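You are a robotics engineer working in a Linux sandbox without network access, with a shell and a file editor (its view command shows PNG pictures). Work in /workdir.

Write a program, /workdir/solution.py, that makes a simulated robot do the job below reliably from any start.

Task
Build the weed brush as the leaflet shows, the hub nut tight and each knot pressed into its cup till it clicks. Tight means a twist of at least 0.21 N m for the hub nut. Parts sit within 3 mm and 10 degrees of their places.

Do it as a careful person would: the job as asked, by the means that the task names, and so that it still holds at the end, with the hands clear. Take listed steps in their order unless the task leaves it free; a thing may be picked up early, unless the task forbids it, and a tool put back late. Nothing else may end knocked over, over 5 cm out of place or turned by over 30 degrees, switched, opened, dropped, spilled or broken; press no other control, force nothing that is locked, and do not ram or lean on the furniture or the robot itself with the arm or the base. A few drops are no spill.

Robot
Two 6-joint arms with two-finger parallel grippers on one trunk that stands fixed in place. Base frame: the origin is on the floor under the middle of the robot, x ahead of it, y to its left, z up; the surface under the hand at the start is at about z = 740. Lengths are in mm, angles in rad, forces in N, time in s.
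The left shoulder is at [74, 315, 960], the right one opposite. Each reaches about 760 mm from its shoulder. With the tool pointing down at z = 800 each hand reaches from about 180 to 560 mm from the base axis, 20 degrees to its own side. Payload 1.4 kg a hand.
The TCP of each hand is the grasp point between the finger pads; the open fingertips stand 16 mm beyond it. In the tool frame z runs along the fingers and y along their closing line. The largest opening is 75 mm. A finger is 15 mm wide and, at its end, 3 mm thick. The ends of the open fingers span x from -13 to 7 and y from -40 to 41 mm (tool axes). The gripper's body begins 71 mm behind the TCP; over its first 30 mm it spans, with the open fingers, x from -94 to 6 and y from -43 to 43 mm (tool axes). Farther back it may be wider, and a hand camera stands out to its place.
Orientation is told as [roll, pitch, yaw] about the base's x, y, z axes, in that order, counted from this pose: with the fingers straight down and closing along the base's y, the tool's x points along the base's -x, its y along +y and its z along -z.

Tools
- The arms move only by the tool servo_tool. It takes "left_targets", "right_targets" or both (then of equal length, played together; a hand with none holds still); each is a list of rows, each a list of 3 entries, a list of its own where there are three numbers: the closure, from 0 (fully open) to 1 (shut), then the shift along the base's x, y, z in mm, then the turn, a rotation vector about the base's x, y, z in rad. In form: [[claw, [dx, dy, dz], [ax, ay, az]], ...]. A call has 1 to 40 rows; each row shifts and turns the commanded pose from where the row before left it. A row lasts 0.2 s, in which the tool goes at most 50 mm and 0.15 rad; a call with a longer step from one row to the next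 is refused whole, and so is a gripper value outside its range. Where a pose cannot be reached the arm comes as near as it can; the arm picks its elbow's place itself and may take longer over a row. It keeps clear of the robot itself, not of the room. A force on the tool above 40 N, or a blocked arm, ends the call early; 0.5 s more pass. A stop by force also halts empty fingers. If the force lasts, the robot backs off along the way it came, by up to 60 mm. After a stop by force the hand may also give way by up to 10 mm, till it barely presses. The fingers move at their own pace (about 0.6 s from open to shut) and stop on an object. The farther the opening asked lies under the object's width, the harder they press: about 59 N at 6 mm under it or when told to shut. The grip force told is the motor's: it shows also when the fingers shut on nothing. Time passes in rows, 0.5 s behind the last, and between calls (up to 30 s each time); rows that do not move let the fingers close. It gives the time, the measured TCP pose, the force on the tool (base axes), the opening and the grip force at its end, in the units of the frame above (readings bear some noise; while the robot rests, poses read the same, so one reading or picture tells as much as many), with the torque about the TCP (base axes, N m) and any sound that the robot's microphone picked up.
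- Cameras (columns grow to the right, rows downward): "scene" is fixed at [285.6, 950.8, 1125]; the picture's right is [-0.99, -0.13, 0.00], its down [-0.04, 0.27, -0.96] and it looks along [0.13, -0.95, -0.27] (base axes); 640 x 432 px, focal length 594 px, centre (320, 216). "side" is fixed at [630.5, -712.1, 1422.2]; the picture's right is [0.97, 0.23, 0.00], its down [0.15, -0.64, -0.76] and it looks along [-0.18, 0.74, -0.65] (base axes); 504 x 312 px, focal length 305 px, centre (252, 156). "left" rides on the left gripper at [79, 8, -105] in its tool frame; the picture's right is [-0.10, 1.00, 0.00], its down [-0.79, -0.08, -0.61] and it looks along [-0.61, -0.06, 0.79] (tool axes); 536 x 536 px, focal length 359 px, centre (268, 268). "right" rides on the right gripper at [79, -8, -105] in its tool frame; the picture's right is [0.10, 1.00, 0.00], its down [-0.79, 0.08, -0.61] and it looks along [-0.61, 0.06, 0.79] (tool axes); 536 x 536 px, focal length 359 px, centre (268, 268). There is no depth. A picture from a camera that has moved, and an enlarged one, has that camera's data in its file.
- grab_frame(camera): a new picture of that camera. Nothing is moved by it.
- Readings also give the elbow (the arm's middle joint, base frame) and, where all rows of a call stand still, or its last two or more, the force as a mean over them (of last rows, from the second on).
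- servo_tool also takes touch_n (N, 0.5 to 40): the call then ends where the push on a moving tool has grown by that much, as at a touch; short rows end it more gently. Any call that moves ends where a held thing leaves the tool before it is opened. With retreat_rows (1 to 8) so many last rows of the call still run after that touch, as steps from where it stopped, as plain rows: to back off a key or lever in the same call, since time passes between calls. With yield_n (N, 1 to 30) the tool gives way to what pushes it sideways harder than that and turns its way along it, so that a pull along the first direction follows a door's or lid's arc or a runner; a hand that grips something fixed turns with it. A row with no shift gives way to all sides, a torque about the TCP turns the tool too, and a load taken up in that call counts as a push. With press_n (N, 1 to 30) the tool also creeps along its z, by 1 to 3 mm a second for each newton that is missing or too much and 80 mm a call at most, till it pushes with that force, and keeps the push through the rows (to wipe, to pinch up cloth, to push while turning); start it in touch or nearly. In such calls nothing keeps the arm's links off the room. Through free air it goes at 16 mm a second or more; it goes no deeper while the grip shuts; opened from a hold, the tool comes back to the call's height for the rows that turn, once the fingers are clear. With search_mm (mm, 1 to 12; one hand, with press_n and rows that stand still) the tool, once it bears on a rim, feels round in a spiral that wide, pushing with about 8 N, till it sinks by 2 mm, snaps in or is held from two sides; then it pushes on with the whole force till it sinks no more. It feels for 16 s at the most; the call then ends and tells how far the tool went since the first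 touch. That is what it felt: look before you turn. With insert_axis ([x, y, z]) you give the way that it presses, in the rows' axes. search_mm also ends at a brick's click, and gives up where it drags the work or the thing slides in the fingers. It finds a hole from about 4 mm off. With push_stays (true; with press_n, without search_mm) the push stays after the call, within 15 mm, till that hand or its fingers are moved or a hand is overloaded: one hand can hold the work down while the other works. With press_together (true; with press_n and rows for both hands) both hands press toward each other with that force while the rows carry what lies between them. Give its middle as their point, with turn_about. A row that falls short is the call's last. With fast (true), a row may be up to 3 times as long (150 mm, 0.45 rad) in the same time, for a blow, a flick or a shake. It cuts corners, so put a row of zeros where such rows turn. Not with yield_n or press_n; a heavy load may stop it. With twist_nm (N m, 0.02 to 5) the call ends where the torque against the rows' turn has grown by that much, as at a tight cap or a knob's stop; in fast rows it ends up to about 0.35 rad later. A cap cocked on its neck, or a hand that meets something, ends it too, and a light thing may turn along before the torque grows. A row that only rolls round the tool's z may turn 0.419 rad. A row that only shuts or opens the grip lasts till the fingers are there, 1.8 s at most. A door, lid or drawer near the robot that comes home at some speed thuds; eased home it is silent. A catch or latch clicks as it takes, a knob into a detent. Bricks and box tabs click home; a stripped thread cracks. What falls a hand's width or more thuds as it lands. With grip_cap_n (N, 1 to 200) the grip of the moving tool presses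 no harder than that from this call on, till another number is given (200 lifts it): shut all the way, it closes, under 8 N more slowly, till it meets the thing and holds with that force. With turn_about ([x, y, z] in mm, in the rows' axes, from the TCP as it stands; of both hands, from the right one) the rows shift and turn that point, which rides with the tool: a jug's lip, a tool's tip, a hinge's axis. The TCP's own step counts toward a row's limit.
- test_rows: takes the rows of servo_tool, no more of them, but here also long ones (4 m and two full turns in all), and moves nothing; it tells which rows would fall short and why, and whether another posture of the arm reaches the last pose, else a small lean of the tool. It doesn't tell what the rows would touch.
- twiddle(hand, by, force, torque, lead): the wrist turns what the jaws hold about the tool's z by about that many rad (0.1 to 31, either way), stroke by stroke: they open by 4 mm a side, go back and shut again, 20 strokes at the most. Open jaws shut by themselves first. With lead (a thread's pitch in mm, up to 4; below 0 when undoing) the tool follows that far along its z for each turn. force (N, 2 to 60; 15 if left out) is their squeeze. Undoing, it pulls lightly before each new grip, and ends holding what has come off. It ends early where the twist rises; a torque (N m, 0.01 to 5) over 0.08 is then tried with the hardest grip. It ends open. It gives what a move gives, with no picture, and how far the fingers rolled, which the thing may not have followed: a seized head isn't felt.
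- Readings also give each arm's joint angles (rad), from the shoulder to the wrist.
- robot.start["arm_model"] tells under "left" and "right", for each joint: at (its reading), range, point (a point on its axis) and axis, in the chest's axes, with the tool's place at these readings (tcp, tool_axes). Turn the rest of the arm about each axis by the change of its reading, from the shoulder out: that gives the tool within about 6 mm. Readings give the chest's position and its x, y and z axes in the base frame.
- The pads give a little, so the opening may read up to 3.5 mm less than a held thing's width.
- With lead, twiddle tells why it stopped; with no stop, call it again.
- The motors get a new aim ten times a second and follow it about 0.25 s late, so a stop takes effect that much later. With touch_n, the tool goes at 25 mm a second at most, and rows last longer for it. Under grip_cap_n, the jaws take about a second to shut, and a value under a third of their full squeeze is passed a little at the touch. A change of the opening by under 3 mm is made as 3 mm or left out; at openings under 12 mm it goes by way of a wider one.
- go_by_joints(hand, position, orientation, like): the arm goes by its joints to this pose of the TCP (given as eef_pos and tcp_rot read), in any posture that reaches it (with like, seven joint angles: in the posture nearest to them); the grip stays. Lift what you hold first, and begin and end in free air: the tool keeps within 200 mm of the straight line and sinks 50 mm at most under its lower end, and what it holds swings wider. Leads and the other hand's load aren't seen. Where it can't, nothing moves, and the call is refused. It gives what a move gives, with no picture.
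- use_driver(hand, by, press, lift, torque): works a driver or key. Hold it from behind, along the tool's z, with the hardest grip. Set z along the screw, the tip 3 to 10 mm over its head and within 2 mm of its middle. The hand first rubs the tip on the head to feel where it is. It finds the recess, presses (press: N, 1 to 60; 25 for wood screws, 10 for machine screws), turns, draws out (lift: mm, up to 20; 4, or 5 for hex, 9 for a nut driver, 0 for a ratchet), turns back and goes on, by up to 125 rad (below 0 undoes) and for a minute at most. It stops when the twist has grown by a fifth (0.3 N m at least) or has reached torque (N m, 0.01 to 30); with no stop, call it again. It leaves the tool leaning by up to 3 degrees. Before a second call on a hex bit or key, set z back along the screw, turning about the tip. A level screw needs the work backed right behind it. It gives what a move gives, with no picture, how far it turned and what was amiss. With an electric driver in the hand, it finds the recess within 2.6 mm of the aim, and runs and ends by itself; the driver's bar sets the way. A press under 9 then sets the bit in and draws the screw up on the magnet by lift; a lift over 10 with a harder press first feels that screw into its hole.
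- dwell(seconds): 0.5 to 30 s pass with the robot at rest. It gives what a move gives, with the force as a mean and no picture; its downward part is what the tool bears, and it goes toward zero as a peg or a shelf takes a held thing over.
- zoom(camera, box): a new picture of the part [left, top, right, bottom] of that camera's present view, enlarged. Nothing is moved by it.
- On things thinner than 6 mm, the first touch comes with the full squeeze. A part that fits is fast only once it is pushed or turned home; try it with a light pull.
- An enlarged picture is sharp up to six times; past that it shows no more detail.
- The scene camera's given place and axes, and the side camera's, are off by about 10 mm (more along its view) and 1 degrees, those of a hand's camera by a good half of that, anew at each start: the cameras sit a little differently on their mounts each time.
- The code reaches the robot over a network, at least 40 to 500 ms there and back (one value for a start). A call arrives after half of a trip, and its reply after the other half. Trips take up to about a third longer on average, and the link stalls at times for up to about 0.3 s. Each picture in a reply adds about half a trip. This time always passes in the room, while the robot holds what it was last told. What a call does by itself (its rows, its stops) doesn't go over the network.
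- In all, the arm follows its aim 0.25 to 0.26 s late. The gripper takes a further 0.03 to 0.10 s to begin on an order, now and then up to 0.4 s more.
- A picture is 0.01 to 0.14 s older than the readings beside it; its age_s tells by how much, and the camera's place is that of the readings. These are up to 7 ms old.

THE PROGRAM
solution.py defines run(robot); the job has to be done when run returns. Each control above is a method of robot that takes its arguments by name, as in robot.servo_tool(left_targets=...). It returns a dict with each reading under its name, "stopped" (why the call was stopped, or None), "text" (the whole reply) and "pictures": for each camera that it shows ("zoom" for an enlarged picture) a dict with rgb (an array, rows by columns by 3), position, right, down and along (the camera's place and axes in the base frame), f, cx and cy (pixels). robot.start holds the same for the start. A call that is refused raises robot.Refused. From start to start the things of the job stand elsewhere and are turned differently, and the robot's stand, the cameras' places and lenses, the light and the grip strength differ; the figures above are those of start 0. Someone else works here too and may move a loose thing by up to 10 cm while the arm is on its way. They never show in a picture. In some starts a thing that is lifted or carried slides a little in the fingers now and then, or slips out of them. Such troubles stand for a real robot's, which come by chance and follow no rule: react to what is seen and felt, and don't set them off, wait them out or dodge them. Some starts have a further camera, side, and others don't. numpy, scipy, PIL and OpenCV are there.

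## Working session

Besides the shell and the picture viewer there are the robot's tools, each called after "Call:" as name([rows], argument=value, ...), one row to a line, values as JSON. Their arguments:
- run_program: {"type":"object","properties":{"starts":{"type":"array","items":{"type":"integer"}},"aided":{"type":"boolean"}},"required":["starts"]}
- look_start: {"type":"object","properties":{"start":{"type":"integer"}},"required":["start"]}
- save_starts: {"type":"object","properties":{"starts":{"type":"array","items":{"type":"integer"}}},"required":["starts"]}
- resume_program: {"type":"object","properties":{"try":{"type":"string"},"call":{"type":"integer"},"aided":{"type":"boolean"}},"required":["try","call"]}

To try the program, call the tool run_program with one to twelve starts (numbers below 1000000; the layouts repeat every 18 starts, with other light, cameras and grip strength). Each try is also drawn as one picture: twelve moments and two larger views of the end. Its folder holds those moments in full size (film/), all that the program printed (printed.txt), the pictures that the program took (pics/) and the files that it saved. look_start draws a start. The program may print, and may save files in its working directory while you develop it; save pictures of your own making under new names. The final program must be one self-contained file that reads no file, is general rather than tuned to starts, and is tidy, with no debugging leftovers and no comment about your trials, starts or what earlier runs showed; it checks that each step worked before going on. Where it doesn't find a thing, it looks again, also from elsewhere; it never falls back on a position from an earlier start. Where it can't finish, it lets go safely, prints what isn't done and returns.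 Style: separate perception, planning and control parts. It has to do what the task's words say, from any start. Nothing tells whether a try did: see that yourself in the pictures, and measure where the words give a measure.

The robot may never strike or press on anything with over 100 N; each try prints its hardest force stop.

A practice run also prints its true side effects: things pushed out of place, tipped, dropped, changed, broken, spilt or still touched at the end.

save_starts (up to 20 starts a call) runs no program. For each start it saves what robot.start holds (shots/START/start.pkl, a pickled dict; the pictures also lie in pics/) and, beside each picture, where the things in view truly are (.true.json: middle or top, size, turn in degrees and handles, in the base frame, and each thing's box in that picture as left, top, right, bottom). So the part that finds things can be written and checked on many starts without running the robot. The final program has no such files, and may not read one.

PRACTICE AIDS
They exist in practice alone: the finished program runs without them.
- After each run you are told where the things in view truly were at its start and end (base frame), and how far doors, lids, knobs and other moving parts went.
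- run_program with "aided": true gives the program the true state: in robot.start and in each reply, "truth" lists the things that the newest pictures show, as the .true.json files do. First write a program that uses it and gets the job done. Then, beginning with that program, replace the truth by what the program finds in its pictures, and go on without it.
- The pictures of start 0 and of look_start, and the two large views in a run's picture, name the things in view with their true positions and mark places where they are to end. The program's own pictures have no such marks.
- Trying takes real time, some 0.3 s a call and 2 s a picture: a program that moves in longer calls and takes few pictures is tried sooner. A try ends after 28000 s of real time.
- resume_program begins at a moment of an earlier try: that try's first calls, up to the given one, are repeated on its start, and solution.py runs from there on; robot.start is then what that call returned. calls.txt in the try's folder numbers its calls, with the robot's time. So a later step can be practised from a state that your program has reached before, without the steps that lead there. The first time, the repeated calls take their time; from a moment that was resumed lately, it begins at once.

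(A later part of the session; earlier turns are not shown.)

```bash
cd /workdir; cat src/70_scout.py
```

```text
# ======================================================================================
# The job, first half: getting to know the arms and the bench
# ======================================================================================

class Scout:
    """Moves the hands about the bench and keeps the list of what lies on it."""

    def __init__(self, robot):
        self.rig = Rig(robot)
        self.hands = self.rig.hands
        self.models = {name: hand.model for name, hand in self.hands.items()}
        self.bench = None
        self.surveys = 0

    def partner(self, hand):
        return self.hands[other_hand(hand.name)]

    @property
    def holder(self):
        """The hand that holds a part, or None."""
        return next((hand for hand in self.hands.values() if hand.held), None)

    def draw_back(self, hand):
        """Takes a hand out of a tight place: a held part straight up if that can be, else the roomiest way."""
        obstacle, tool = self.partner(hand).limb, hand.tool
        if min(*room(self.bench, hand.limb), gap_between(hand.limb, obstacle), 150 * hand.model.slack(tool)) > 12:
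            return
        ways = list(ways_back(self.bench, hand.model, tool, hand.balls, obstacle)[:8])
        if hand.held:
            ways.insert(0, shifted(tool, max(25, BOARD_Z + SPINDLE_TOP + 8 - hand.part.foot[2]) * UP))
        for way in ways:
            if hand.model.slack(way) > -3 * DEG and hand.may_pass(way):
                hand.line(way, speed=0.5)
                return

    def move(self, hand, goal, rest=0):
        """Takes a hand to a pose on a way that is clear of the bench and of the other arm."""
        for _ in range(3):
            path = plan_route(self.bench, hand.model, hand.angles, goal, hand.balls, self.partner(hand).limb)
            if path is not None:
                hand.follow(path, rest=rest)
                return
            self.draw_back(hand)
        raise Trouble(f"the {hand.name} hand finds no clear way")

    def send_home(self, hand):
        home = waiting_pose(self.bench, hand.model) if hand.held else rest_pose(hand.model)
        if hand.off(home) > 30:
            self.move(hand, home)

    def reach(self, hand, goal, rest=0):
        """Takes a hand to a pose after the other has made room."""
        self.send_home(self.partner(hand))
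        self.move(hand, goal, rest)

    # ---- calibration

    def seek_disc(self, hand):
        """Looks along the bench, from high up, until the disc shows."""
        for x, y in itertools.product((480, 400, 580), (0, 150, -150)):
            spot = np.array([x, y, BOARD_Z])
            poses = [aimed_pose(hand.model, spot, 430, lean * DEG) for lean in range(5, 50, 5)]
            reachable = [tool for tool in poses if hand.model.slack(tool) > 5 * DEG]
            if reachable:
                hand.swing(reachable[0], rest=2)
                view = hand.look()
                found = find_disc(view, spot)
                if found:
                    return view, found[0]
        raise Trouble("the disc is not to be seen")

    def prepare(self):
        """Learns from the disc, the racks and the fingers where the hands truly are, then finds the parts."""
        self.rig.servo({name: hand.rows(hand.swing_path(rest_pose(hand.model))) for name, hand in self.hands.items()})
        views, mounts = [], {}
        for name, hand in self.hands.items():
            view, disc = self.seek_disc(hand)
            own = [view]
            for tool in calibration_poses(hand.model, disc[:3, 3]):
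                hand.swing(tool, rest=2)
                own.append(hand.look())
            hand.swing(shifted(hand.tool, 50 * UP), rest_pose(hand.model))
            hand.model.mount = mounts[name] = fit_mount(own)
            views += own
        views = [view for view in views if place_by_disc(view, disc)]
        for name in HANDS:
            if sum(view.model.hand == name for view in views) < 4:
                raise Trouble(f"the {name} camera does not show the disc well enough")
        board = face_board(views[::2], disc)
        sightings = list(filter(None, (sight_board(view, board) for view in views)))
        board = calibrate(self.models, mounts, sightings, board)
        views = self.sweep(board)
        for view in views:
            align_with_racks(view, board)
            sightings += filter(None, [sight_board(view, board, reach=5)])
        self.bench = Bench(calibrate(self.models, mounts, sightings, board))
        for view in views:
            view.place()
        review(self.bench, views, level_spots(self.bench, 3.0))

    # ---- looking for parts

    def sweep(self, board):
        """Overlapping pictures of the whole board, each time from other places."""
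        offset, distance, roll = [((0, 0), 280, 0), ((35, 45), 265, 35), ((-25, -40), 265, -35)][self.surveys % 3]
        self.surveys += 1
        views = []
        for name, hand in self.hands.items():
            for spot in survey_spots(name, board, offset):
                tool = viewing_pose(hand.model, spot, distance, roll * DEG)
                if tool is not None:
                    hand.swing(tool, rest=3)
                    views.append(hand.look_closely(spot, 125))
            hand.swing(rest_pose(hand.model))
        return views

    def survey(self):
        for hand in self.hands.values():
            hand.set_opening(FULL_OPENING)
            self.send_home(hand)
        review(self.bench, self.sweep(self.bench.board), level_spots(self.bench, 3.0))

    def look_about(self, point):
        """Brings the list up to date round a point where a part went missing."""
        hand = self.hands["left" if point[1] > 0 else "right"]
        hand.set_opening(FULL_OPENING)
        views = []
        for shift, roll in (([30, 45], 30), ([30, -45], -30), ([-55, 0], 0)):
            spot = np.r_[point[:2] + shift, BOARD_Z]
            tool = viewing_pose(hand.model, spot, 280, roll * DEG)
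            if tool is not None:
                self.reach(hand, tool, rest=3)
                views.append(hand.look_closely(spot, 125))
        review(self.bench, views, spots_near(self.bench, point, 135))

    def check_disc(self):
        """Looks at the disc from above and notes how it now lies."""
        middle = self.bench.disc[:3, 3]
        for roll, hand in itertools.product((0, 40), self.hands.values()):
            tool = viewing_pose(hand.model, middle, 280, roll * DEG)
            if tool is None or hand.held:
                continue
            hand.set_opening(FULL_OPENING)
            self.reach(hand, tool, rest=4)
            view = hand.look_closely(middle, 135)
            turned = copy.copy(self.bench)
            turned.move_disc(disc_turn(view, self.bench))
            motion = disc_motion(view, turned)
            if motion is not None:
                self.bench.move_disc(motion @ turned.disc @ inverse(self.bench.disc))
                return

    def loose(self, shape, colour=""):
        """The listed parts of a kind that are yet to be fitted; knots of unknown colour come in where others lack."""
        parts = [part for part in self.bench.listed(shape) if not part.fitted]
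        return [part for part in parts if part.colour == colour] or [part for part in parts if not part.colour]

    def find(self, shape, colour=""):
        """The loose parts of a kind; looks anew if none is listed."""
        if not self.loose(shape, colour):
            self.survey()
        if not self.loose(shape, colour):
            raise Trouble(f"no loose {colour} {shape} is to be seen")
        return self.loose(shape, colour)
```

```bash
cd /workdir; cat dev/devtools.py
```

```text
import resource,sys,pickle,time,os,glob,traceback
os.environ.setdefault('OMP_NUM_THREADS','1'); os.environ.setdefault('OPENBLAS_NUM_THREADS','1')
sys.path.insert(0,'/workdir'); sys.path.insert(0,'/workdir/dev')
import numpy as np, cv2
import lib
from lib import *
np.set_printoptions(precision=2,suppress=True,linewidth=220,legacy='1.25')
class Recorder:
    "wraps the robot; logs calls compactly to out.txt"
    def __init__(s,robot,n=0): s.r=robot; s.start=robot.start; s.Refused=robot.Refused; s.n=n; s.truth=None; s.t=0
    def __getattr__(s,name):
        def f(**k):
            s.n+=1; r=getattr(s.r,name)(**k)
            if r.get('truth'): s.truth=r['truth']['things'] if isinstance(r['truth'],dict) else r['truth']
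            with open('calls.pkl','ab') as o: pickle.dump((s.n,name,k,{a:b for a,b in r.items() if a not in('pictures','text','arm_model')}),o)
            if name in('zoom','grab_frame'): print(f"    #{s.n} {name} {k['camera']}")
            elif 'time_s' in r:
                s.t=r['time_s']; hs=[h for h in HANDS if h+'_targets' in k or k.get('hand')==h]
                extra=[l for l in r['text'].split('\n') if l and l!=r['stopped'] and not l.startswith(('stops so far','left_','right_','chest','time_s','left joints','right joints'))]
                o={a:b for a,b in k.items() if not a.endswith('targets') and a!='insert_axis'}
                print(f"    #{s.n} t={r['time_s']}",name if name!='servo_tool' else '',*[f"{h[0]}[{len(k.get(h+'_targets',[]))}] p={r[h+'_eef_pos']} F={r[h+'_wrist_force']} Mz={r[h+'_moment'][2]} w={r[h+'_grip_width']}" for h in hs],o or '',r['stopped'] or '',extra or '',flush=True)
            return r
        return f
def begin(robot,n=0):
    sys.stdout=open('out.txt','w',buffering=1); return Recorder(robot,n)
def save_job(job):
    R=job.rig.robot; job.rig.robot=None
    pickle.dump(job,open(f'job_{R.n}.pkl','wb')); job.rig.robot=R; print(f'SAVED job_{R.n} t={R.t} cpu={time.process_time():.0f} rss={resource.getrusage(0).ru_maxrss//1024} clock={time.strftime("%H:%M")}')
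def load_job(robot,path):
    job=pickle.load(open('/workdir/runs/'+path+'.pkl','rb')); R=begin(robot,int(path.split('_')[-1])); job.rig.robot=R
    if 'left_eef_pos' in robot.start: job.rig.reply=robot.start
    for h in job.hands.values():
        if not hasattr(h,'strain'): h.strain=np.zeros(6)
        if not hasattr(h.model,'backlash'): h.model.heading,h.model.backlash=h.model.linkage.solve(told_tool(job.rig.reply,h.name))[0],0.0
    return job,R
def job_from_survey(robot,s):
    S=pickle.load(open(glob.glob(f'/workdir/runs/0[12][90]_start{s}/state.pkl')[0],'rb')); R=begin(robot,77); R.start=S['start']; job=Job(R); job.rig.reply=robot.start
    job.models=S['models']
    for n,h in job.hands.items(): h.model=h.finder.model=job.models[n]
    job.bench=Bench(S['disc']); job.surveys=1; review(job.bench,S['views'],level_spots(job.bench,3.0)); return job,R
OFF=np.array([.8,0,.4])
def versus(R,p):
    "a part against the truth of the newest picture"
    L=[t for t in R.truth or [] if t['name'].endswith(p.shape)]
    txt=f"{p.name} {p.middle} ax={p.axis} tilt={np.degrees(np.arccos(np.clip(p.axis[2],-1,1))):.1f}"
    if p.corner is not None: txt+=f" corner={np.degrees(np.arctan2(p.corner[1],p.corner[0]))%60:.1f}"
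    if L:
        t=min(L,key=lambda t:np.linalg.norm(t['centre']-p.middle)); e=p.middle-OFF-t['centre']
        if np.linalg.norm(e)<25: txt+=f" | ERR {e.round(1)} tilt={t.get('tilt')} yaw={t.get('yaw')} {t['name']}"
    return txt
def instrument(R):
    def wrap(cls,name,after=None,before=None):
        f=getattr(cls,name)
        def g(*a,**k):
            if before: before(*a,**k)
            r=f(*a,**k)
            if after: after(r,*a,**k)
            return r
        setattr(cls,name,g)
    wrap(Handler,'inspect',before=lambda j,h,p,g:print('PICK',h.name,p.name,p.middle,p.axis,'seat',g.seat.height,'angle',round(g.angle/DEG),'open',g.opening,'cost',round(g.cost,1)),
         after=lambda r,j,h,p,g:print('  seen',versus(R,p),'q',round(p.clearness,2),'open',r.opening,'cost',round(r.cost,1)))
    wrap(Hand,'take',after=lambda r,h,p,s:print('  take',r,h.opening,'part in tool',p.moved(inverse(h.tool)).at(s.height),p.moved(inverse(h.tool)).axis))
    wrap(lib,'seen_in_hand',after=lambda r,g,*a:print('  inhand q',round(r[1],2),'dfoot',r[0].foot-g.foot,'dtop',r[0].at(g.length)-g.at(g.length),versus(R,r[0])))
    wrap(lib,'disc_motion',after=lambda r,v,b,*a:print('  disc',None if r is None else (carry(r,b.disc[:3,3])[:2].round(1),round(np.degrees(np.arctan2((r@b.disc)[1,0],(r@b.disc)[0,0])),2)),[(t['centre'],t.get('yaw')) for t in R.truth or [] if 'disc' in t['name']]))
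    wrap(lib,'disc_turn',after=lambda r,v,b:(print('  DISC_TURN',round(np.degrees(np.arctan2(r[1,0],r[0,0])))),pickle.dump((v,b),open(f'disc_{R.n}.pkl','wb'))))
    wrap(Handler,'lay_down',before=lambda j,h:print('LAY',h.name,h.held.name))
    wrap(Hand,'may_pass',after=lambda r,*a:r or print('  REFUSED WAY'))
    wrap(Job,'pull_tight',after=lambda r,j,*a:print('TIGHT',r,round(j.nut_turn/DEG)))
    wrap(Handler,'height_over',after=lambda r,j,h,g:print('  height',round(r,1),'foot off',(h.part.foot-g.foot)[:2],'axis',h.part.axis))
    wrap(Handler,'enter',before=lambda j,h,g,*a,**k:print('ENTER',h.name,g.foot,'lean',round(np.degrees(np.arccos(-h.held.axis[2])))))
    wrap(Handler,'hand_over',before=lambda j,h,s,l:print('PASS from',h.name,'to seat',s.height))
    wrap(Hand,'line',after=lambda r,h,*g,**k:print('      off',(h.tool[:3,3]-g[-1][:3,3]).round(1),round(turn_between(h.tool,g[-1])/DEG,1),'elbow',round(h.angles[2]/DEG)))
def scene_zoom(robot,p,half,pic,cam='scene'):
    C=told_camera(pic); x=(np.array(p)-C[:3,3])@C[:3,:3]; u=x[:2]/x[2]*pic['f']+[pic['cx'],pic['cy']]; s=half*pic['f']/x[2]
    H,W=pic['rgb'].shape[:2]; u=np.clip(u,[s*1.48,s],[W-s*1.48,H-s])
    return robot.zoom(camera=cam,box=[int(u[0]-s*1.48),int(u[1]-s),int(u[0]+s*1.48),int(u[1]+s)])
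def load_pic(path):
    import json; from PIL import Image
    j=json.load(open(path[:-4]+'.json')); j['rgb']=np.array(Image.open(path).convert('RGB')); return j
def rectify(v,c,half,step): return sample(v.rgb,v.project(level_grid(c,half,step)))[::-1]
def calls_of(run):
    out=[]
    with open(f'/workdir/runs/{run}/calls.pkl','rb') as f:
        try:
            while True: out.append(pickle.load(f))
        except EOFError: return out

DISCS=True
def go_on(job,R,first=0,last=99):
    "runs the job's steps, saving after each"
    steps=job.steps()
    for k in range(first,min(last,len(steps))):
        print('=====',k,steps[k][0]); ok=job.persist(steps[k][1]); job.step=k+1
        if not ok: print('GAVE UP'); break
        if k in (6,12,18,21) and DISCS: job.check_disc()
        save_job(job)
    job.leave(); print('END t=',R.t,'free',[job.bench.free_cups(c) for c in COLOURS])
def start_number(): return int(os.getcwd().split('start')[-1].split('/')[0])

class Enough(Exception): pass
def limit_troubles(n):
    "ends the try after n troubles"
    count=[0]; f=Trouble.__init__
    def init(self,*a):
        f(self,*a); count[0]+=1; print('!!!',*a,[x.name for x in traceback.extract_stack()[-9:-1] if x.name!='g'])
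        if count[0]>n: raise Enough()
    Trouble.__init__=init
def whole(robot,last=99,troubles=8,resume=None):
    try:
        if resume: job,R=load_job(robot,resume)
        else: R=begin(robot); job=Job(R)
        instrument(R); limit_troubles(troubles)
        if not resume: job.prepare(); job.step=0; print('FOUND',[(c,len(job.loose('knot',c))) for c in COLOURS],len(job.bench.parts)); save_job(job)
        go_on(job,R,job.step,last)
    except Exception: traceback.print_exc(file=sys.stdout)

# ---- recorded perception cases
import weakref
def record_cases(R,path):
    "pickles the inputs of the perception steps; pictures are stored by call number"
    known={}
    init=View.__init__
    def made(self,picture,*a):
        init(self,picture,*a); self.call=R.n; known[id(self.rgb)]=(weakref.ref(self.rgb),R.n)
    View.__init__=made
    class P(pickle.Pickler):
        def persistent_id(s,o):
            if isinstance(o,np.ndarray) and o.ndim==3 and id(o) in known and known[id(o)][0]() is o: return known[id(o)][1]
    def rec(kind,**k):
        with open(path,'ab') as o: P(o).dump(dict(kind=kind,n=R.n,truth=R.truth,**k))
    def wrap(cls,name,before):
        f=getattr(cls,name)
        def g(*a,**k): before(*a,**k); return f(*a,**k)
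        setattr(cls,name,g)
    wrap(Handler,'sight_held',lambda j,h,views,*a,**k:rec('held',hand=h.name,held=h.held,tool=h.tool,opening=h.opening,seat=h.seat,views=views,bench=j.bench,models=j.models,other=(j.partner(h).tool,j.partner(h).opening)))
    wrap(lib,'disc_motion',lambda v,b,hiding,reach:rec('disc',view=v,bench=b,hiding=hiding))
    wrap(lib,'review',lambda b,views,spots:rec('review',bench=b,views=views,spots=spots.astype(np.float32) if len(spots)<20000 else None))
class Lazy:
    def __init__(s,path): s.path=path
def cases_of(run,kinds=None,load=True):
    "yields the recorded cases of a run"
    from replay import pics_of
    from PIL import Image
    pics=pics_of(run); path=f'/workdir/runs/{run}/cases.pkl'
    if not os.path.exists(path): path=f'/workdir/tmp/cases_{run}.pkl'
    class U(pickle.Unpickler):
        def persistent_load(s,n): return Lazy(pics[n])
    with open(path,'rb') as f:
        while True:
            try: c=U(f).load()
            except (EOFError,pickle.UnpicklingError): return
            if kinds and c['kind'] not in kinds: continue
            c['run']=run
            if load: loaded(c)
            yield c
def loaded(c):
    from PIL import Image
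    for v in c.get('views') or [c['view']]:
        if isinstance(v.rgb,Lazy): v.path=v.rgb.path; v.rgb=np.array(Image.open(v.path).convert('RGB'))
    return c
```

```bash
cd /workdir; cat src/80_job.py
```

```text
# ======================================================================================
# The job: picking up, handing over and setting down
# ======================================================================================

class Handler(Scout):
    """Moves parts from the bench to their places, and tidies up after a mishap."""

    def __init__(self, robot):
        super().__init__(robot)
        self.missed = []         # where parts went missing

    def inspect(self, hand, part, grip):
        """Goes before a grip and looks at the part from close by; gives the grip as it must now be."""
        start = backed(grip.tool, APPROACH)
        hand.set_opening(grip.seat.width + 22)
        stands = [start]
        if part.shape != "knot" or part.failures:
            stands.insert(0, side_glance(self.bench, hand.model, start, part.middle, hand.balls))
        views, listed = [], replace(part)
        for stand in (stand for stand in stands if stand is not None):
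            self.reach(hand, stand, rest=4)
            views.append(hand.look_closely(part.middle, 70))
        review(self.bench, views, spots_near(self.bench, listed.middle, 45))
        if part not in self.bench.parts:
            self.missed.append(listed.middle)
            raise Trouble(f"the {listed.name} is no longer where it was")
        if part.colour != listed.colour:
            raise Trouble(f"a closer look shows a {part.name}")
        grip = renewed_grip(self.bench, hand.model, part, grip)
        if grip is None:
            raise Trouble(f"the {part.name} cannot be taken as planned")
        return grip

    def slide_round(self, hand, tool):
        """Slides the open fingers to a grip; the last steps are short, so that they end well."""
        hand.line(backed(tool, 45), backed(tool, 28), speed=0.5)
        hand.line(backed(tool, 18), speed=0.25)
        hand.line(tool, speed=0.25)
        if hand.off(tool) > 2:
            hand.line(tool)

    def close_in(self, hand, part, grip):
        """Shuts the fingers round a part; backs away if they do not get it."""
        hand.set_opening(grip.opening)
        self.slide_round(hand, grip.tool)
        short = (grip.tool - hand.tool)[:3, 3] @ grip.tool[:3, 2]
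        if short > 4 or hand.off(grip.tool) > 7 or not hand.take(part, grip.seat):
            hand.grip(grip.opening)
            hand.line(backed(grip.tool, APPROACH), speed=0.6)
            return False
        return True

    def pick(self, part, grip):
        """Takes a part from the bench; gives the hand that holds it."""
        hand = self.hands[grip.hand]
        try:
            if not self.close_in(hand, part, self.inspect(hand, part, grip)):
                raise Trouble(f"the {hand.name} hand did not get hold of the {part.name}")
        except Trouble:
            part.failures, part.tried = part.failures + 1, (*part.tried, grip.tool)
            raise
        self.bench.parts.remove(part)
        hand.line(shifted(hand.tool, 17 * UP), speed=0.4)
        return hand

    def sight_held(self, holder, views):
        """Corrects a held part's pose by pictures from both hands; tells whether it shows clearly."""
        guess = holder.part
        cues = [Cues(view, guess.middle).of(guess, self.bench.parts) for view in views]
        cues = [cue.behind([body for hand in self.hands.values() if hand.model is not cue.view.model
                            for body in gripper_bodies(hand.tool, hand.opening, 2)]) for cue in cues]
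        fit, clearness = seen_in_hand(guess, holder.seat.height, holder.tool[:3, 1], cues)
        if clearness > 0.35:
            holder.held = fit.moved(inverse(holder.tool))
        return clearness > 0.35

    def hand_over(self, giver, seat, leans):
        """The other hand takes a held knot by a seat; leans are the costs of its leans for a grip by the head."""
        taker = self.partner(giver)
        angles = LEANS if seat is HEAD else SIDE_ON[seat][::4]
        costs = leans if seat is HEAD else abs(np.cos(angles))
        plans = handovers(self.bench, giver.model, taker.model, giver.held, giver.opening, seat, angles, costs)
        plans = list(itertools.islice(plans, 7))
        for plan in plans[giver.setbacks:] + plans[:giver.setbacks]:
            self.reach(giver, plan.giver)
            if taker.may_pass(*(backed(plan.grip.tool, distance) for distance in (APPROACH, 30, 0, -5))):
                break
        else:
            raise Trouble("the hands find no way to meet")
        taker.set_opening(plan.grip.opening)
        self.move(taker, backed(plan.grip.tool, APPROACH), rest=4)
        self.sight_held(giver, [hand.look_closely(giver.part.surface(61), 15) for hand in (giver, taker)])
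        tools = grip_poses(giver.part, seat, np.arange(360) * DEG, plan.grip.angle)
        tool = tools[turn_between(tools, plan.grip.tool).argmin()]
        if turn_between(tool, plan.grip.tool) > 12 * DEG or not taker.may_pass(backed(tool, 30), tool):
            raise Trouble(f"the {giver.held.name} has moved in the {giver.name} hand")
        if not self.close_in(taker, giver.part, replace(plan.grip, tool=tool)):
            raise Trouble(f"the {taker.name} hand did not get hold of the {giver.held.name}")
        giver.release(12)
        giver.line(backed(giver.tool, APPROACH))

    def placing(self, hand, goal, hover, near=None):
        tool = best_placing(self.bench, hand.model, hand.held, goal, hand.opening, hover, near)
        if tool is None:
            raise Trouble(f"the {hand.name} hand cannot bring the {hand.held.name} to its place")
        return tool

    def post_watcher(self, hand, point, tried):
        """Sets the other hand where its camera sees a point from another side; tried lists where it has been."""
        watcher = self.partner(hand)
        eye = carry(hand.tool, hand.model.mount[:3, 3])
        tool = watching_pose(self.bench, watcher.model, point, hand.limb, eye, tried)
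        if tool is not None:
            watcher.set_opening(FULL_OPENING)
            self.move(watcher, tool, rest=4)
            tried.append(tool)
        if not tried:
            raise Trouble(f"the {watcher.name} hand finds no place to watch from")

    def aim(self, hand, goal):
        """Looks at the held part and the cups from two sides; gives the goal as the pictures show it, or None."""
        points = [hand.part.foot, hand.part.at(goal.length), goal.at(CUP_DEPTH)]
        own, other = (viewer.look_closely(points, 42 if goal.shape == "knot" else 65) for viewer in (hand, self.partner(hand)))
        hiding = [hand.part.surface(61), *gripper_bodies(hand.tool, hand.opening, 2)]
        rims = np.r_[goal.foot[:2], self.bench.disc[2, 3]]
        sightings = [cups_shift(view, self.bench, rims, hiding, reach) for view, reach in ((own, 12), (other, 22))]
        shifts = [shift for shift, clearness in sightings if clearness > 0.33]
        if not shifts:
            raise Trouble("the cups do not show where they were")
        other.place(shifted(other.camera, shifts[0] - shifts[-1]))
        return replace(goal, foot=goal.foot + shifts[0]) if self.sight_held(hand, [own, other]) else None

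    def height_over(self, hand, goal):
        """The height of the held part's foot over its goal; infinite where it is beside the goal."""
        offset = hand.part.foot - goal.foot
        return offset[2] if np.linalg.norm(offset[:2]) < 7 else np.inf

    def lower(self, hand, goal, tool, depth):
        """Lowers the held part gently, and more firmly once it is past the rim; tells whether it went into its place."""
        hand.bear(shifted(tool, (depth - 6) * UP), 0, speed=0.15)
        if depth - 3 < self.height_over(hand, goal) < depth + 5:
            hand.bear(shifted(tool, (depth - 3) * UP), 3, speed=0.15)
        if self.height_over(hand, goal) < depth - 3:
            hand.bear(shifted(tool, UP), 5, speed=0.5)
        return hand.held.fitted or -4 < self.height_over(hand, goal) < depth / 2

    def enter(self, hand, place, depth, hover):
        """Brings the held part into a place, which it enters at a depth; gives the place as it shows and the tool's pose."""
        self.reach(hand, shifted(self.placing(hand, place, hover), hover * UP))
        stands = []
        for count, twist in enumerate((0, 0, 0, 4, -4, 8, -8, 0, 0)):
            if count % 3 == 0:
                self.post_watcher(hand, place.at(depth + 8), stands)
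            goal = self.aim(hand, place)
            if goal is None:
                continue
            twisted = goal.moved(nudged(np.eye(4), np.r_[twist * DEG * UP, 0, 0, 0], goal.foot))
            tool = self.placing(hand, twisted, hover, hand.tool)
            if turn_between(tool, hand.tool) > 9 * DEG or hand.off(shifted(tool, hover * UP)) > 10:
                self.move(hand, shifted(tool, hover * UP), rest=4)
                continue
            hand.line(shifted(tool, (hover - 9) * UP), speed=0.25, rest=1)
            if self.lower(hand, goal, tool, depth):
                return goal, tool
            hand.line(shifted(hand.tool, 4 * UP), shifted(tool, hover * UP), speed=0.3, rest=3)
        raise Trouble(f"the {hand.held.name} does not go into its place")

    def let_go(self, hand, place=None):
        """Opens the fingers and backs away; a place is where the part is known to be."""
        part = hand.release()
        self.bench.parts.append(replace(part, foot=place.foot, axis=place.axis) if place else part)
        hand.line(backed(hand.tool, 45), speed=0.6, may_stop="as far")

    # ---- after a mishap

    def lay_down(self, hand):
        """Puts a held part on a free spot of the board."""
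        tool = plan_laying(self.bench, hand.model, hand.held, hand.opening)
        if tool is None:
            raise Trouble(f"there is no free spot for the {hand.held.name}")
        hand.held = replace(hand.held, failures=hand.held.failures + 1, tried=())
        self.reach(hand, shifted(tool, 35 * UP))
        hand.line(shifted(tool, 14 * UP), speed=0.4)
        hand.bear(shifted(tool, -5 * UP), 0, speed=0.2)
        self.let_go(hand)

    def tidy_up(self, patience=3):
        """Gets the hands clear and looks for missing parts. A part stays in its hand for so many setbacks."""
        hands = sorted(self.hands.values(), key=lambda hand: hand.held is not None)
        if hands[0].held:
            hands[0].release()
        for hand in hands:
            if hand.held and hand.held.fitted:
                self.let_go(hand)
            if hand.lost:
                self.missed.append(hand.lost.middle)
                hand.lost = None
                hand.grip(hand.seat.width + 10)
            self.draw_back(hand)
        if self.holder and (self.holder.setbacks >= patience or self.missed):
            self.lay_down(self.holder)
        while self.missed:
            self.look_about(self.missed.pop())


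# ======================================================================================
# The job: the steps of the leaflet
# ======================================================================================

FULL_THREAD = 2 * np.pi * THREAD_LENGTH / THREAD_PITCH
TIGHT = 0.21             # N m
AWKWARD = 14.0           # the cost of a grip from which on a part is rather moved to a better spot first


class Job(Handler):
    def __init__(self, robot):
        super().__init__(robot)
        self.nut_turn = 0.0

    def fetch(self, goal, seat):
        """Picks up the hub or the nut so that it can be set down at its goal; gives the hand that holds it."""
        part = self.find(goal.shape)[0]
        grip = plan_carry(self.bench, self.models, part, goal, seat)
        if grip is None or grip.cost > AWKWARD:
            shift = plan_shift(self.bench, self.models, part, seat)
            if shift and (grip is None or shift.cost < grip.cost - AWKWARD / 2):
                self.lay_down(self.pick(part, shift))
                part = self.find(goal.shape)[0]
                grip = plan_carry(self.bench, self.models, part, goal, seat)
        if grip is None:
            raise Trouble(f"no hand can bring the {part.name} to its place")
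        return self.pick(part, grip)

    def carry_to(self, place, seat, depth, hover):
        """Takes the hub or the nut to the spindle."""
        if any(part.fitted for part in self.bench.listed(place.shape)):
            return
        if self.holder and self.holder.setbacks > 1:
            self.lay_down(self.holder)
        hand = self.holder or self.fetch(place, seat)
        goal, _ = self.enter(hand, place, depth, hover)
        goal = self.aim(hand, place) or goal
        if self.height_over(hand, goal) > 5:
            raise Trouble(f"the {hand.held.name} is not down in its place")
        hand.held.fitted = True
        self.let_go(hand, place)

    def fit_hub(self):
        self.carry_to(seated_hub(self.bench), HUB_RIM, HEXAGON_HEIGHT, 47)

    def set_nut(self):
        self.carry_to(nut_at(self.bench, THREAD_LENGTH), NUT_HEAD, NUT_DEPTH, 27)

    def regrip_nut(self, hand, stroke):
        """Takes the nut anew at the beginning of a stroke; gives the stroke at the nut's present height."""
        height = np.clip(THREAD_LENGTH * (1 - self.nut_turn / FULL_THREAD), 0, THREAD_LENGTH)
        stroke = shifted(stroke, height * UP)
        if hand.held:
            self.bench.parts.append(hand.release(16))
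            hand.trace(stroke[max(turn_between(stroke, hand.tool).argmin(), 1)::-1])
        else:
            hand.set_opening(NUT_HEAD.width + 16)
            self.reach(hand, backed(stroke[0], APPROACH))
            self.slide_round(hand, stroke[0])
        nut, = self.bench.listed("nut")
        nut.foot, nut.axis = nut_at(self.bench, height).foot, UP
        taken = hand.take(nut, NUT_HEAD)
        if taken or hand.opening < NUT_HEAD.width - 8:
            self.bench.parts.remove(nut)
        if not taken:
            hand.grip(NUT_HEAD.width + 16)
            raise Trouble("the fingers miss the nut")
        return stroke

    def turn_nut(self, hand, stroke, sense):
        """One stroke, clockwise for a sense of 1; tells whether the twist cut it short.

        A light push lets the thread take; a firmer one near the seat keeps the disc from turning along.
        """
        stroke = self.regrip_nut(hand, stroke[::sense])
        share = self.nut_turn / FULL_THREAD
        push = None if sense < 0 or 0.15 < share < 0.85 else 2 if share < 0.5 else 6
        if push:
            hand.bear(hand.tool, push, speed=0.6)
        stopped = hand.trace(stroke, push=push, twist_nm=0.15 if sense > 0 else 0.6, may_stop="torque")
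        self.nut_turn += sense * STROKE_STEP * turn_between(stroke, hand.tool).argmin()
        return stopped

    def pull_tight(self, hand, stroke):
        """Aims the seated nut ever again a little beyond where it stands; gives the twist that it has borne twice."""
        self.regrip_nut(hand, stroke)
        start, foot = hand.tool, hand.part.foot
        hand.bear(start, 8, speed=0.6)
        twists = [0.0, 0.0]
        while len(twists) < 12 and sorted(twists)[-2] < TIGHT + 0.14:
            angle = turn_vector(hand.tool[:3, :3] @ start[:3, :3].T)[2] - 5 * DEG
            hand.follow(hand.model.angles_for(nudged(start, np.r_[angle * UP, 0, 0, 0], foot)[None]), rest=3, push=8)
            twists.append(hand.reading("moment")[2])
        return sorted(twists)[-2]

    def tighten_nut(self):
        self.set_nut()
        name, stroke = plan_strokes(self.bench, self.models)
        hand, stops = self.hands[name], 0
        if len(stroke) < 20:
            raise Trouble("no hand can turn the nut")
        while self.nut_turn < 1.6 * FULL_THREAD and stops < 3:
            stops = stops + 1 if self.turn_nut(hand, stroke, 1) else 0
            if stops and self.nut_turn > 0.7 * FULL_THREAD and self.pull_tight(hand, stroke) > TIGHT + 0.07:
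                self.let_go(hand, nut_at(self.bench, 0))
                return
        if stops and self.nut_turn > 0.7 * FULL_THREAD:
            raise Trouble("the nut does not get tight")
        for _ in range(int(self.nut_turn / (STROKE_STEP * len(stroke))) + 2 if stops else 0):
            self.turn_nut(hand, stroke, -1)
        self.nut_turn = 0.0
        raise Trouble("the nut runs askew" if stops else "the nut does not take the thread")

    def press_home(self, hand, goal, tool):
        """Pushes a knot that stands in its cup ever harder till it clicks; a light pull tells if a click went unheard."""
        for push in (17, 21, 25):
            if hand.held.fitted or not -10 < self.height_over(hand, goal) < 6:
                break
            hand.bear(shifted(tool, UP), push, speed=0.5)
        if not hand.held.fitted:
            hand.bear(shifted(tool, 3 * UP), -4)
            if abs(self.height_over(hand, goal)) > 4:
                raise Trouble(f"the {hand.held.name} does not click")
            hand.held.fitted = True

    def take_knot(self, colour, cups):
        """Gets a knot into a hand, unless one is there; gives its errand."""
        hand = self.holder
        if hand:
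            errand = onward_errand(self.bench, self.models, hand.name, hand.held, hand.seat, cups, hand.setbacks > 1)
            if errand:
                return errand
            self.lay_down(hand)
        errand = next_errand(self.bench, self.models, self.find("knot", colour), cups)
        if errand is None:
            raise Trouble(f"no hand can bring a {colour} knot to a cup")
        self.pick(errand.knot, errand.grip)
        return errand

    def fit_knot(self, colour, number):
        """Brings the count of pressed-in knots of a colour up to a number."""
        cups = self.bench.free_cups(colour)
        if CUP_COLOURS.count(colour) - len(cups) >= number:
            return
        errand = self.take_knot(colour, cups)
        for seat in errand.passes:
            self.hand_over(self.holder, seat, errand.leans)
        hand, place = self.holder, seated_knot(self.bench, errand.cup)
        goal, tool = self.enter(hand, place, CUP_DEPTH, 29)
        self.press_home(hand, goal, tool)
        self.let_go(hand, place)
        if np.linalg.norm(goal.foot - place.foot) > 3:
            self.check_disc()

    def steps(self):
        """What is to be done, in the leaflet's order."""
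        return [("put the drive hub on", self.fit_hub), ("put the hub nut on", self.set_nut),
                ("tighten the hub nut", self.tighten_nut),
                ("look at the disc", self.check_disc)] + [
            (f"press in {colour} knot {number}", functools.partial(self.fit_knot, colour, number))
            for colour in COLOURS for number in range(1, 7)]

    def persist(self, step):
        """Tries a step till it works, tidying up and looking anew in between; tells whether it did."""
        for attempt in range(12):
            try:
                self.tidy_up()
                if attempt:
                    self.check_disc()
                if attempt % 3 == 2 and not self.holder:
                    self.survey()
                step()
                return True
            except Trouble as trouble:
                print(f"Trouble: {trouble}.")
                for hand in self.hands.values():
                    hand.setbacks += 1
        return False

    def leave(self):
        """Puts down what is held and takes the hands away."""
        self.missed.clear()
        for action in (functools.partial(self.tidy_up, patience=0),
                       *(functools.partial(self.send_home, hand) for hand in self.hands.values())):
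            try:
                action()
            except Trouble as trouble:
                print(f"Trouble: {trouble}.")


def run(robot):
    job = Job(robot)
    try:
        job.prepare()
    except Trouble as trouble:
        print(f"Nothing is done: {trouble}.")
        return
    steps = job.steps()
    while steps and job.persist(steps[0][1]):
        del steps[0]
    job.leave()
    print("Not done: " + ", ".join(name for name, _ in steps) + "." if steps else "The weed brush is built.")
```

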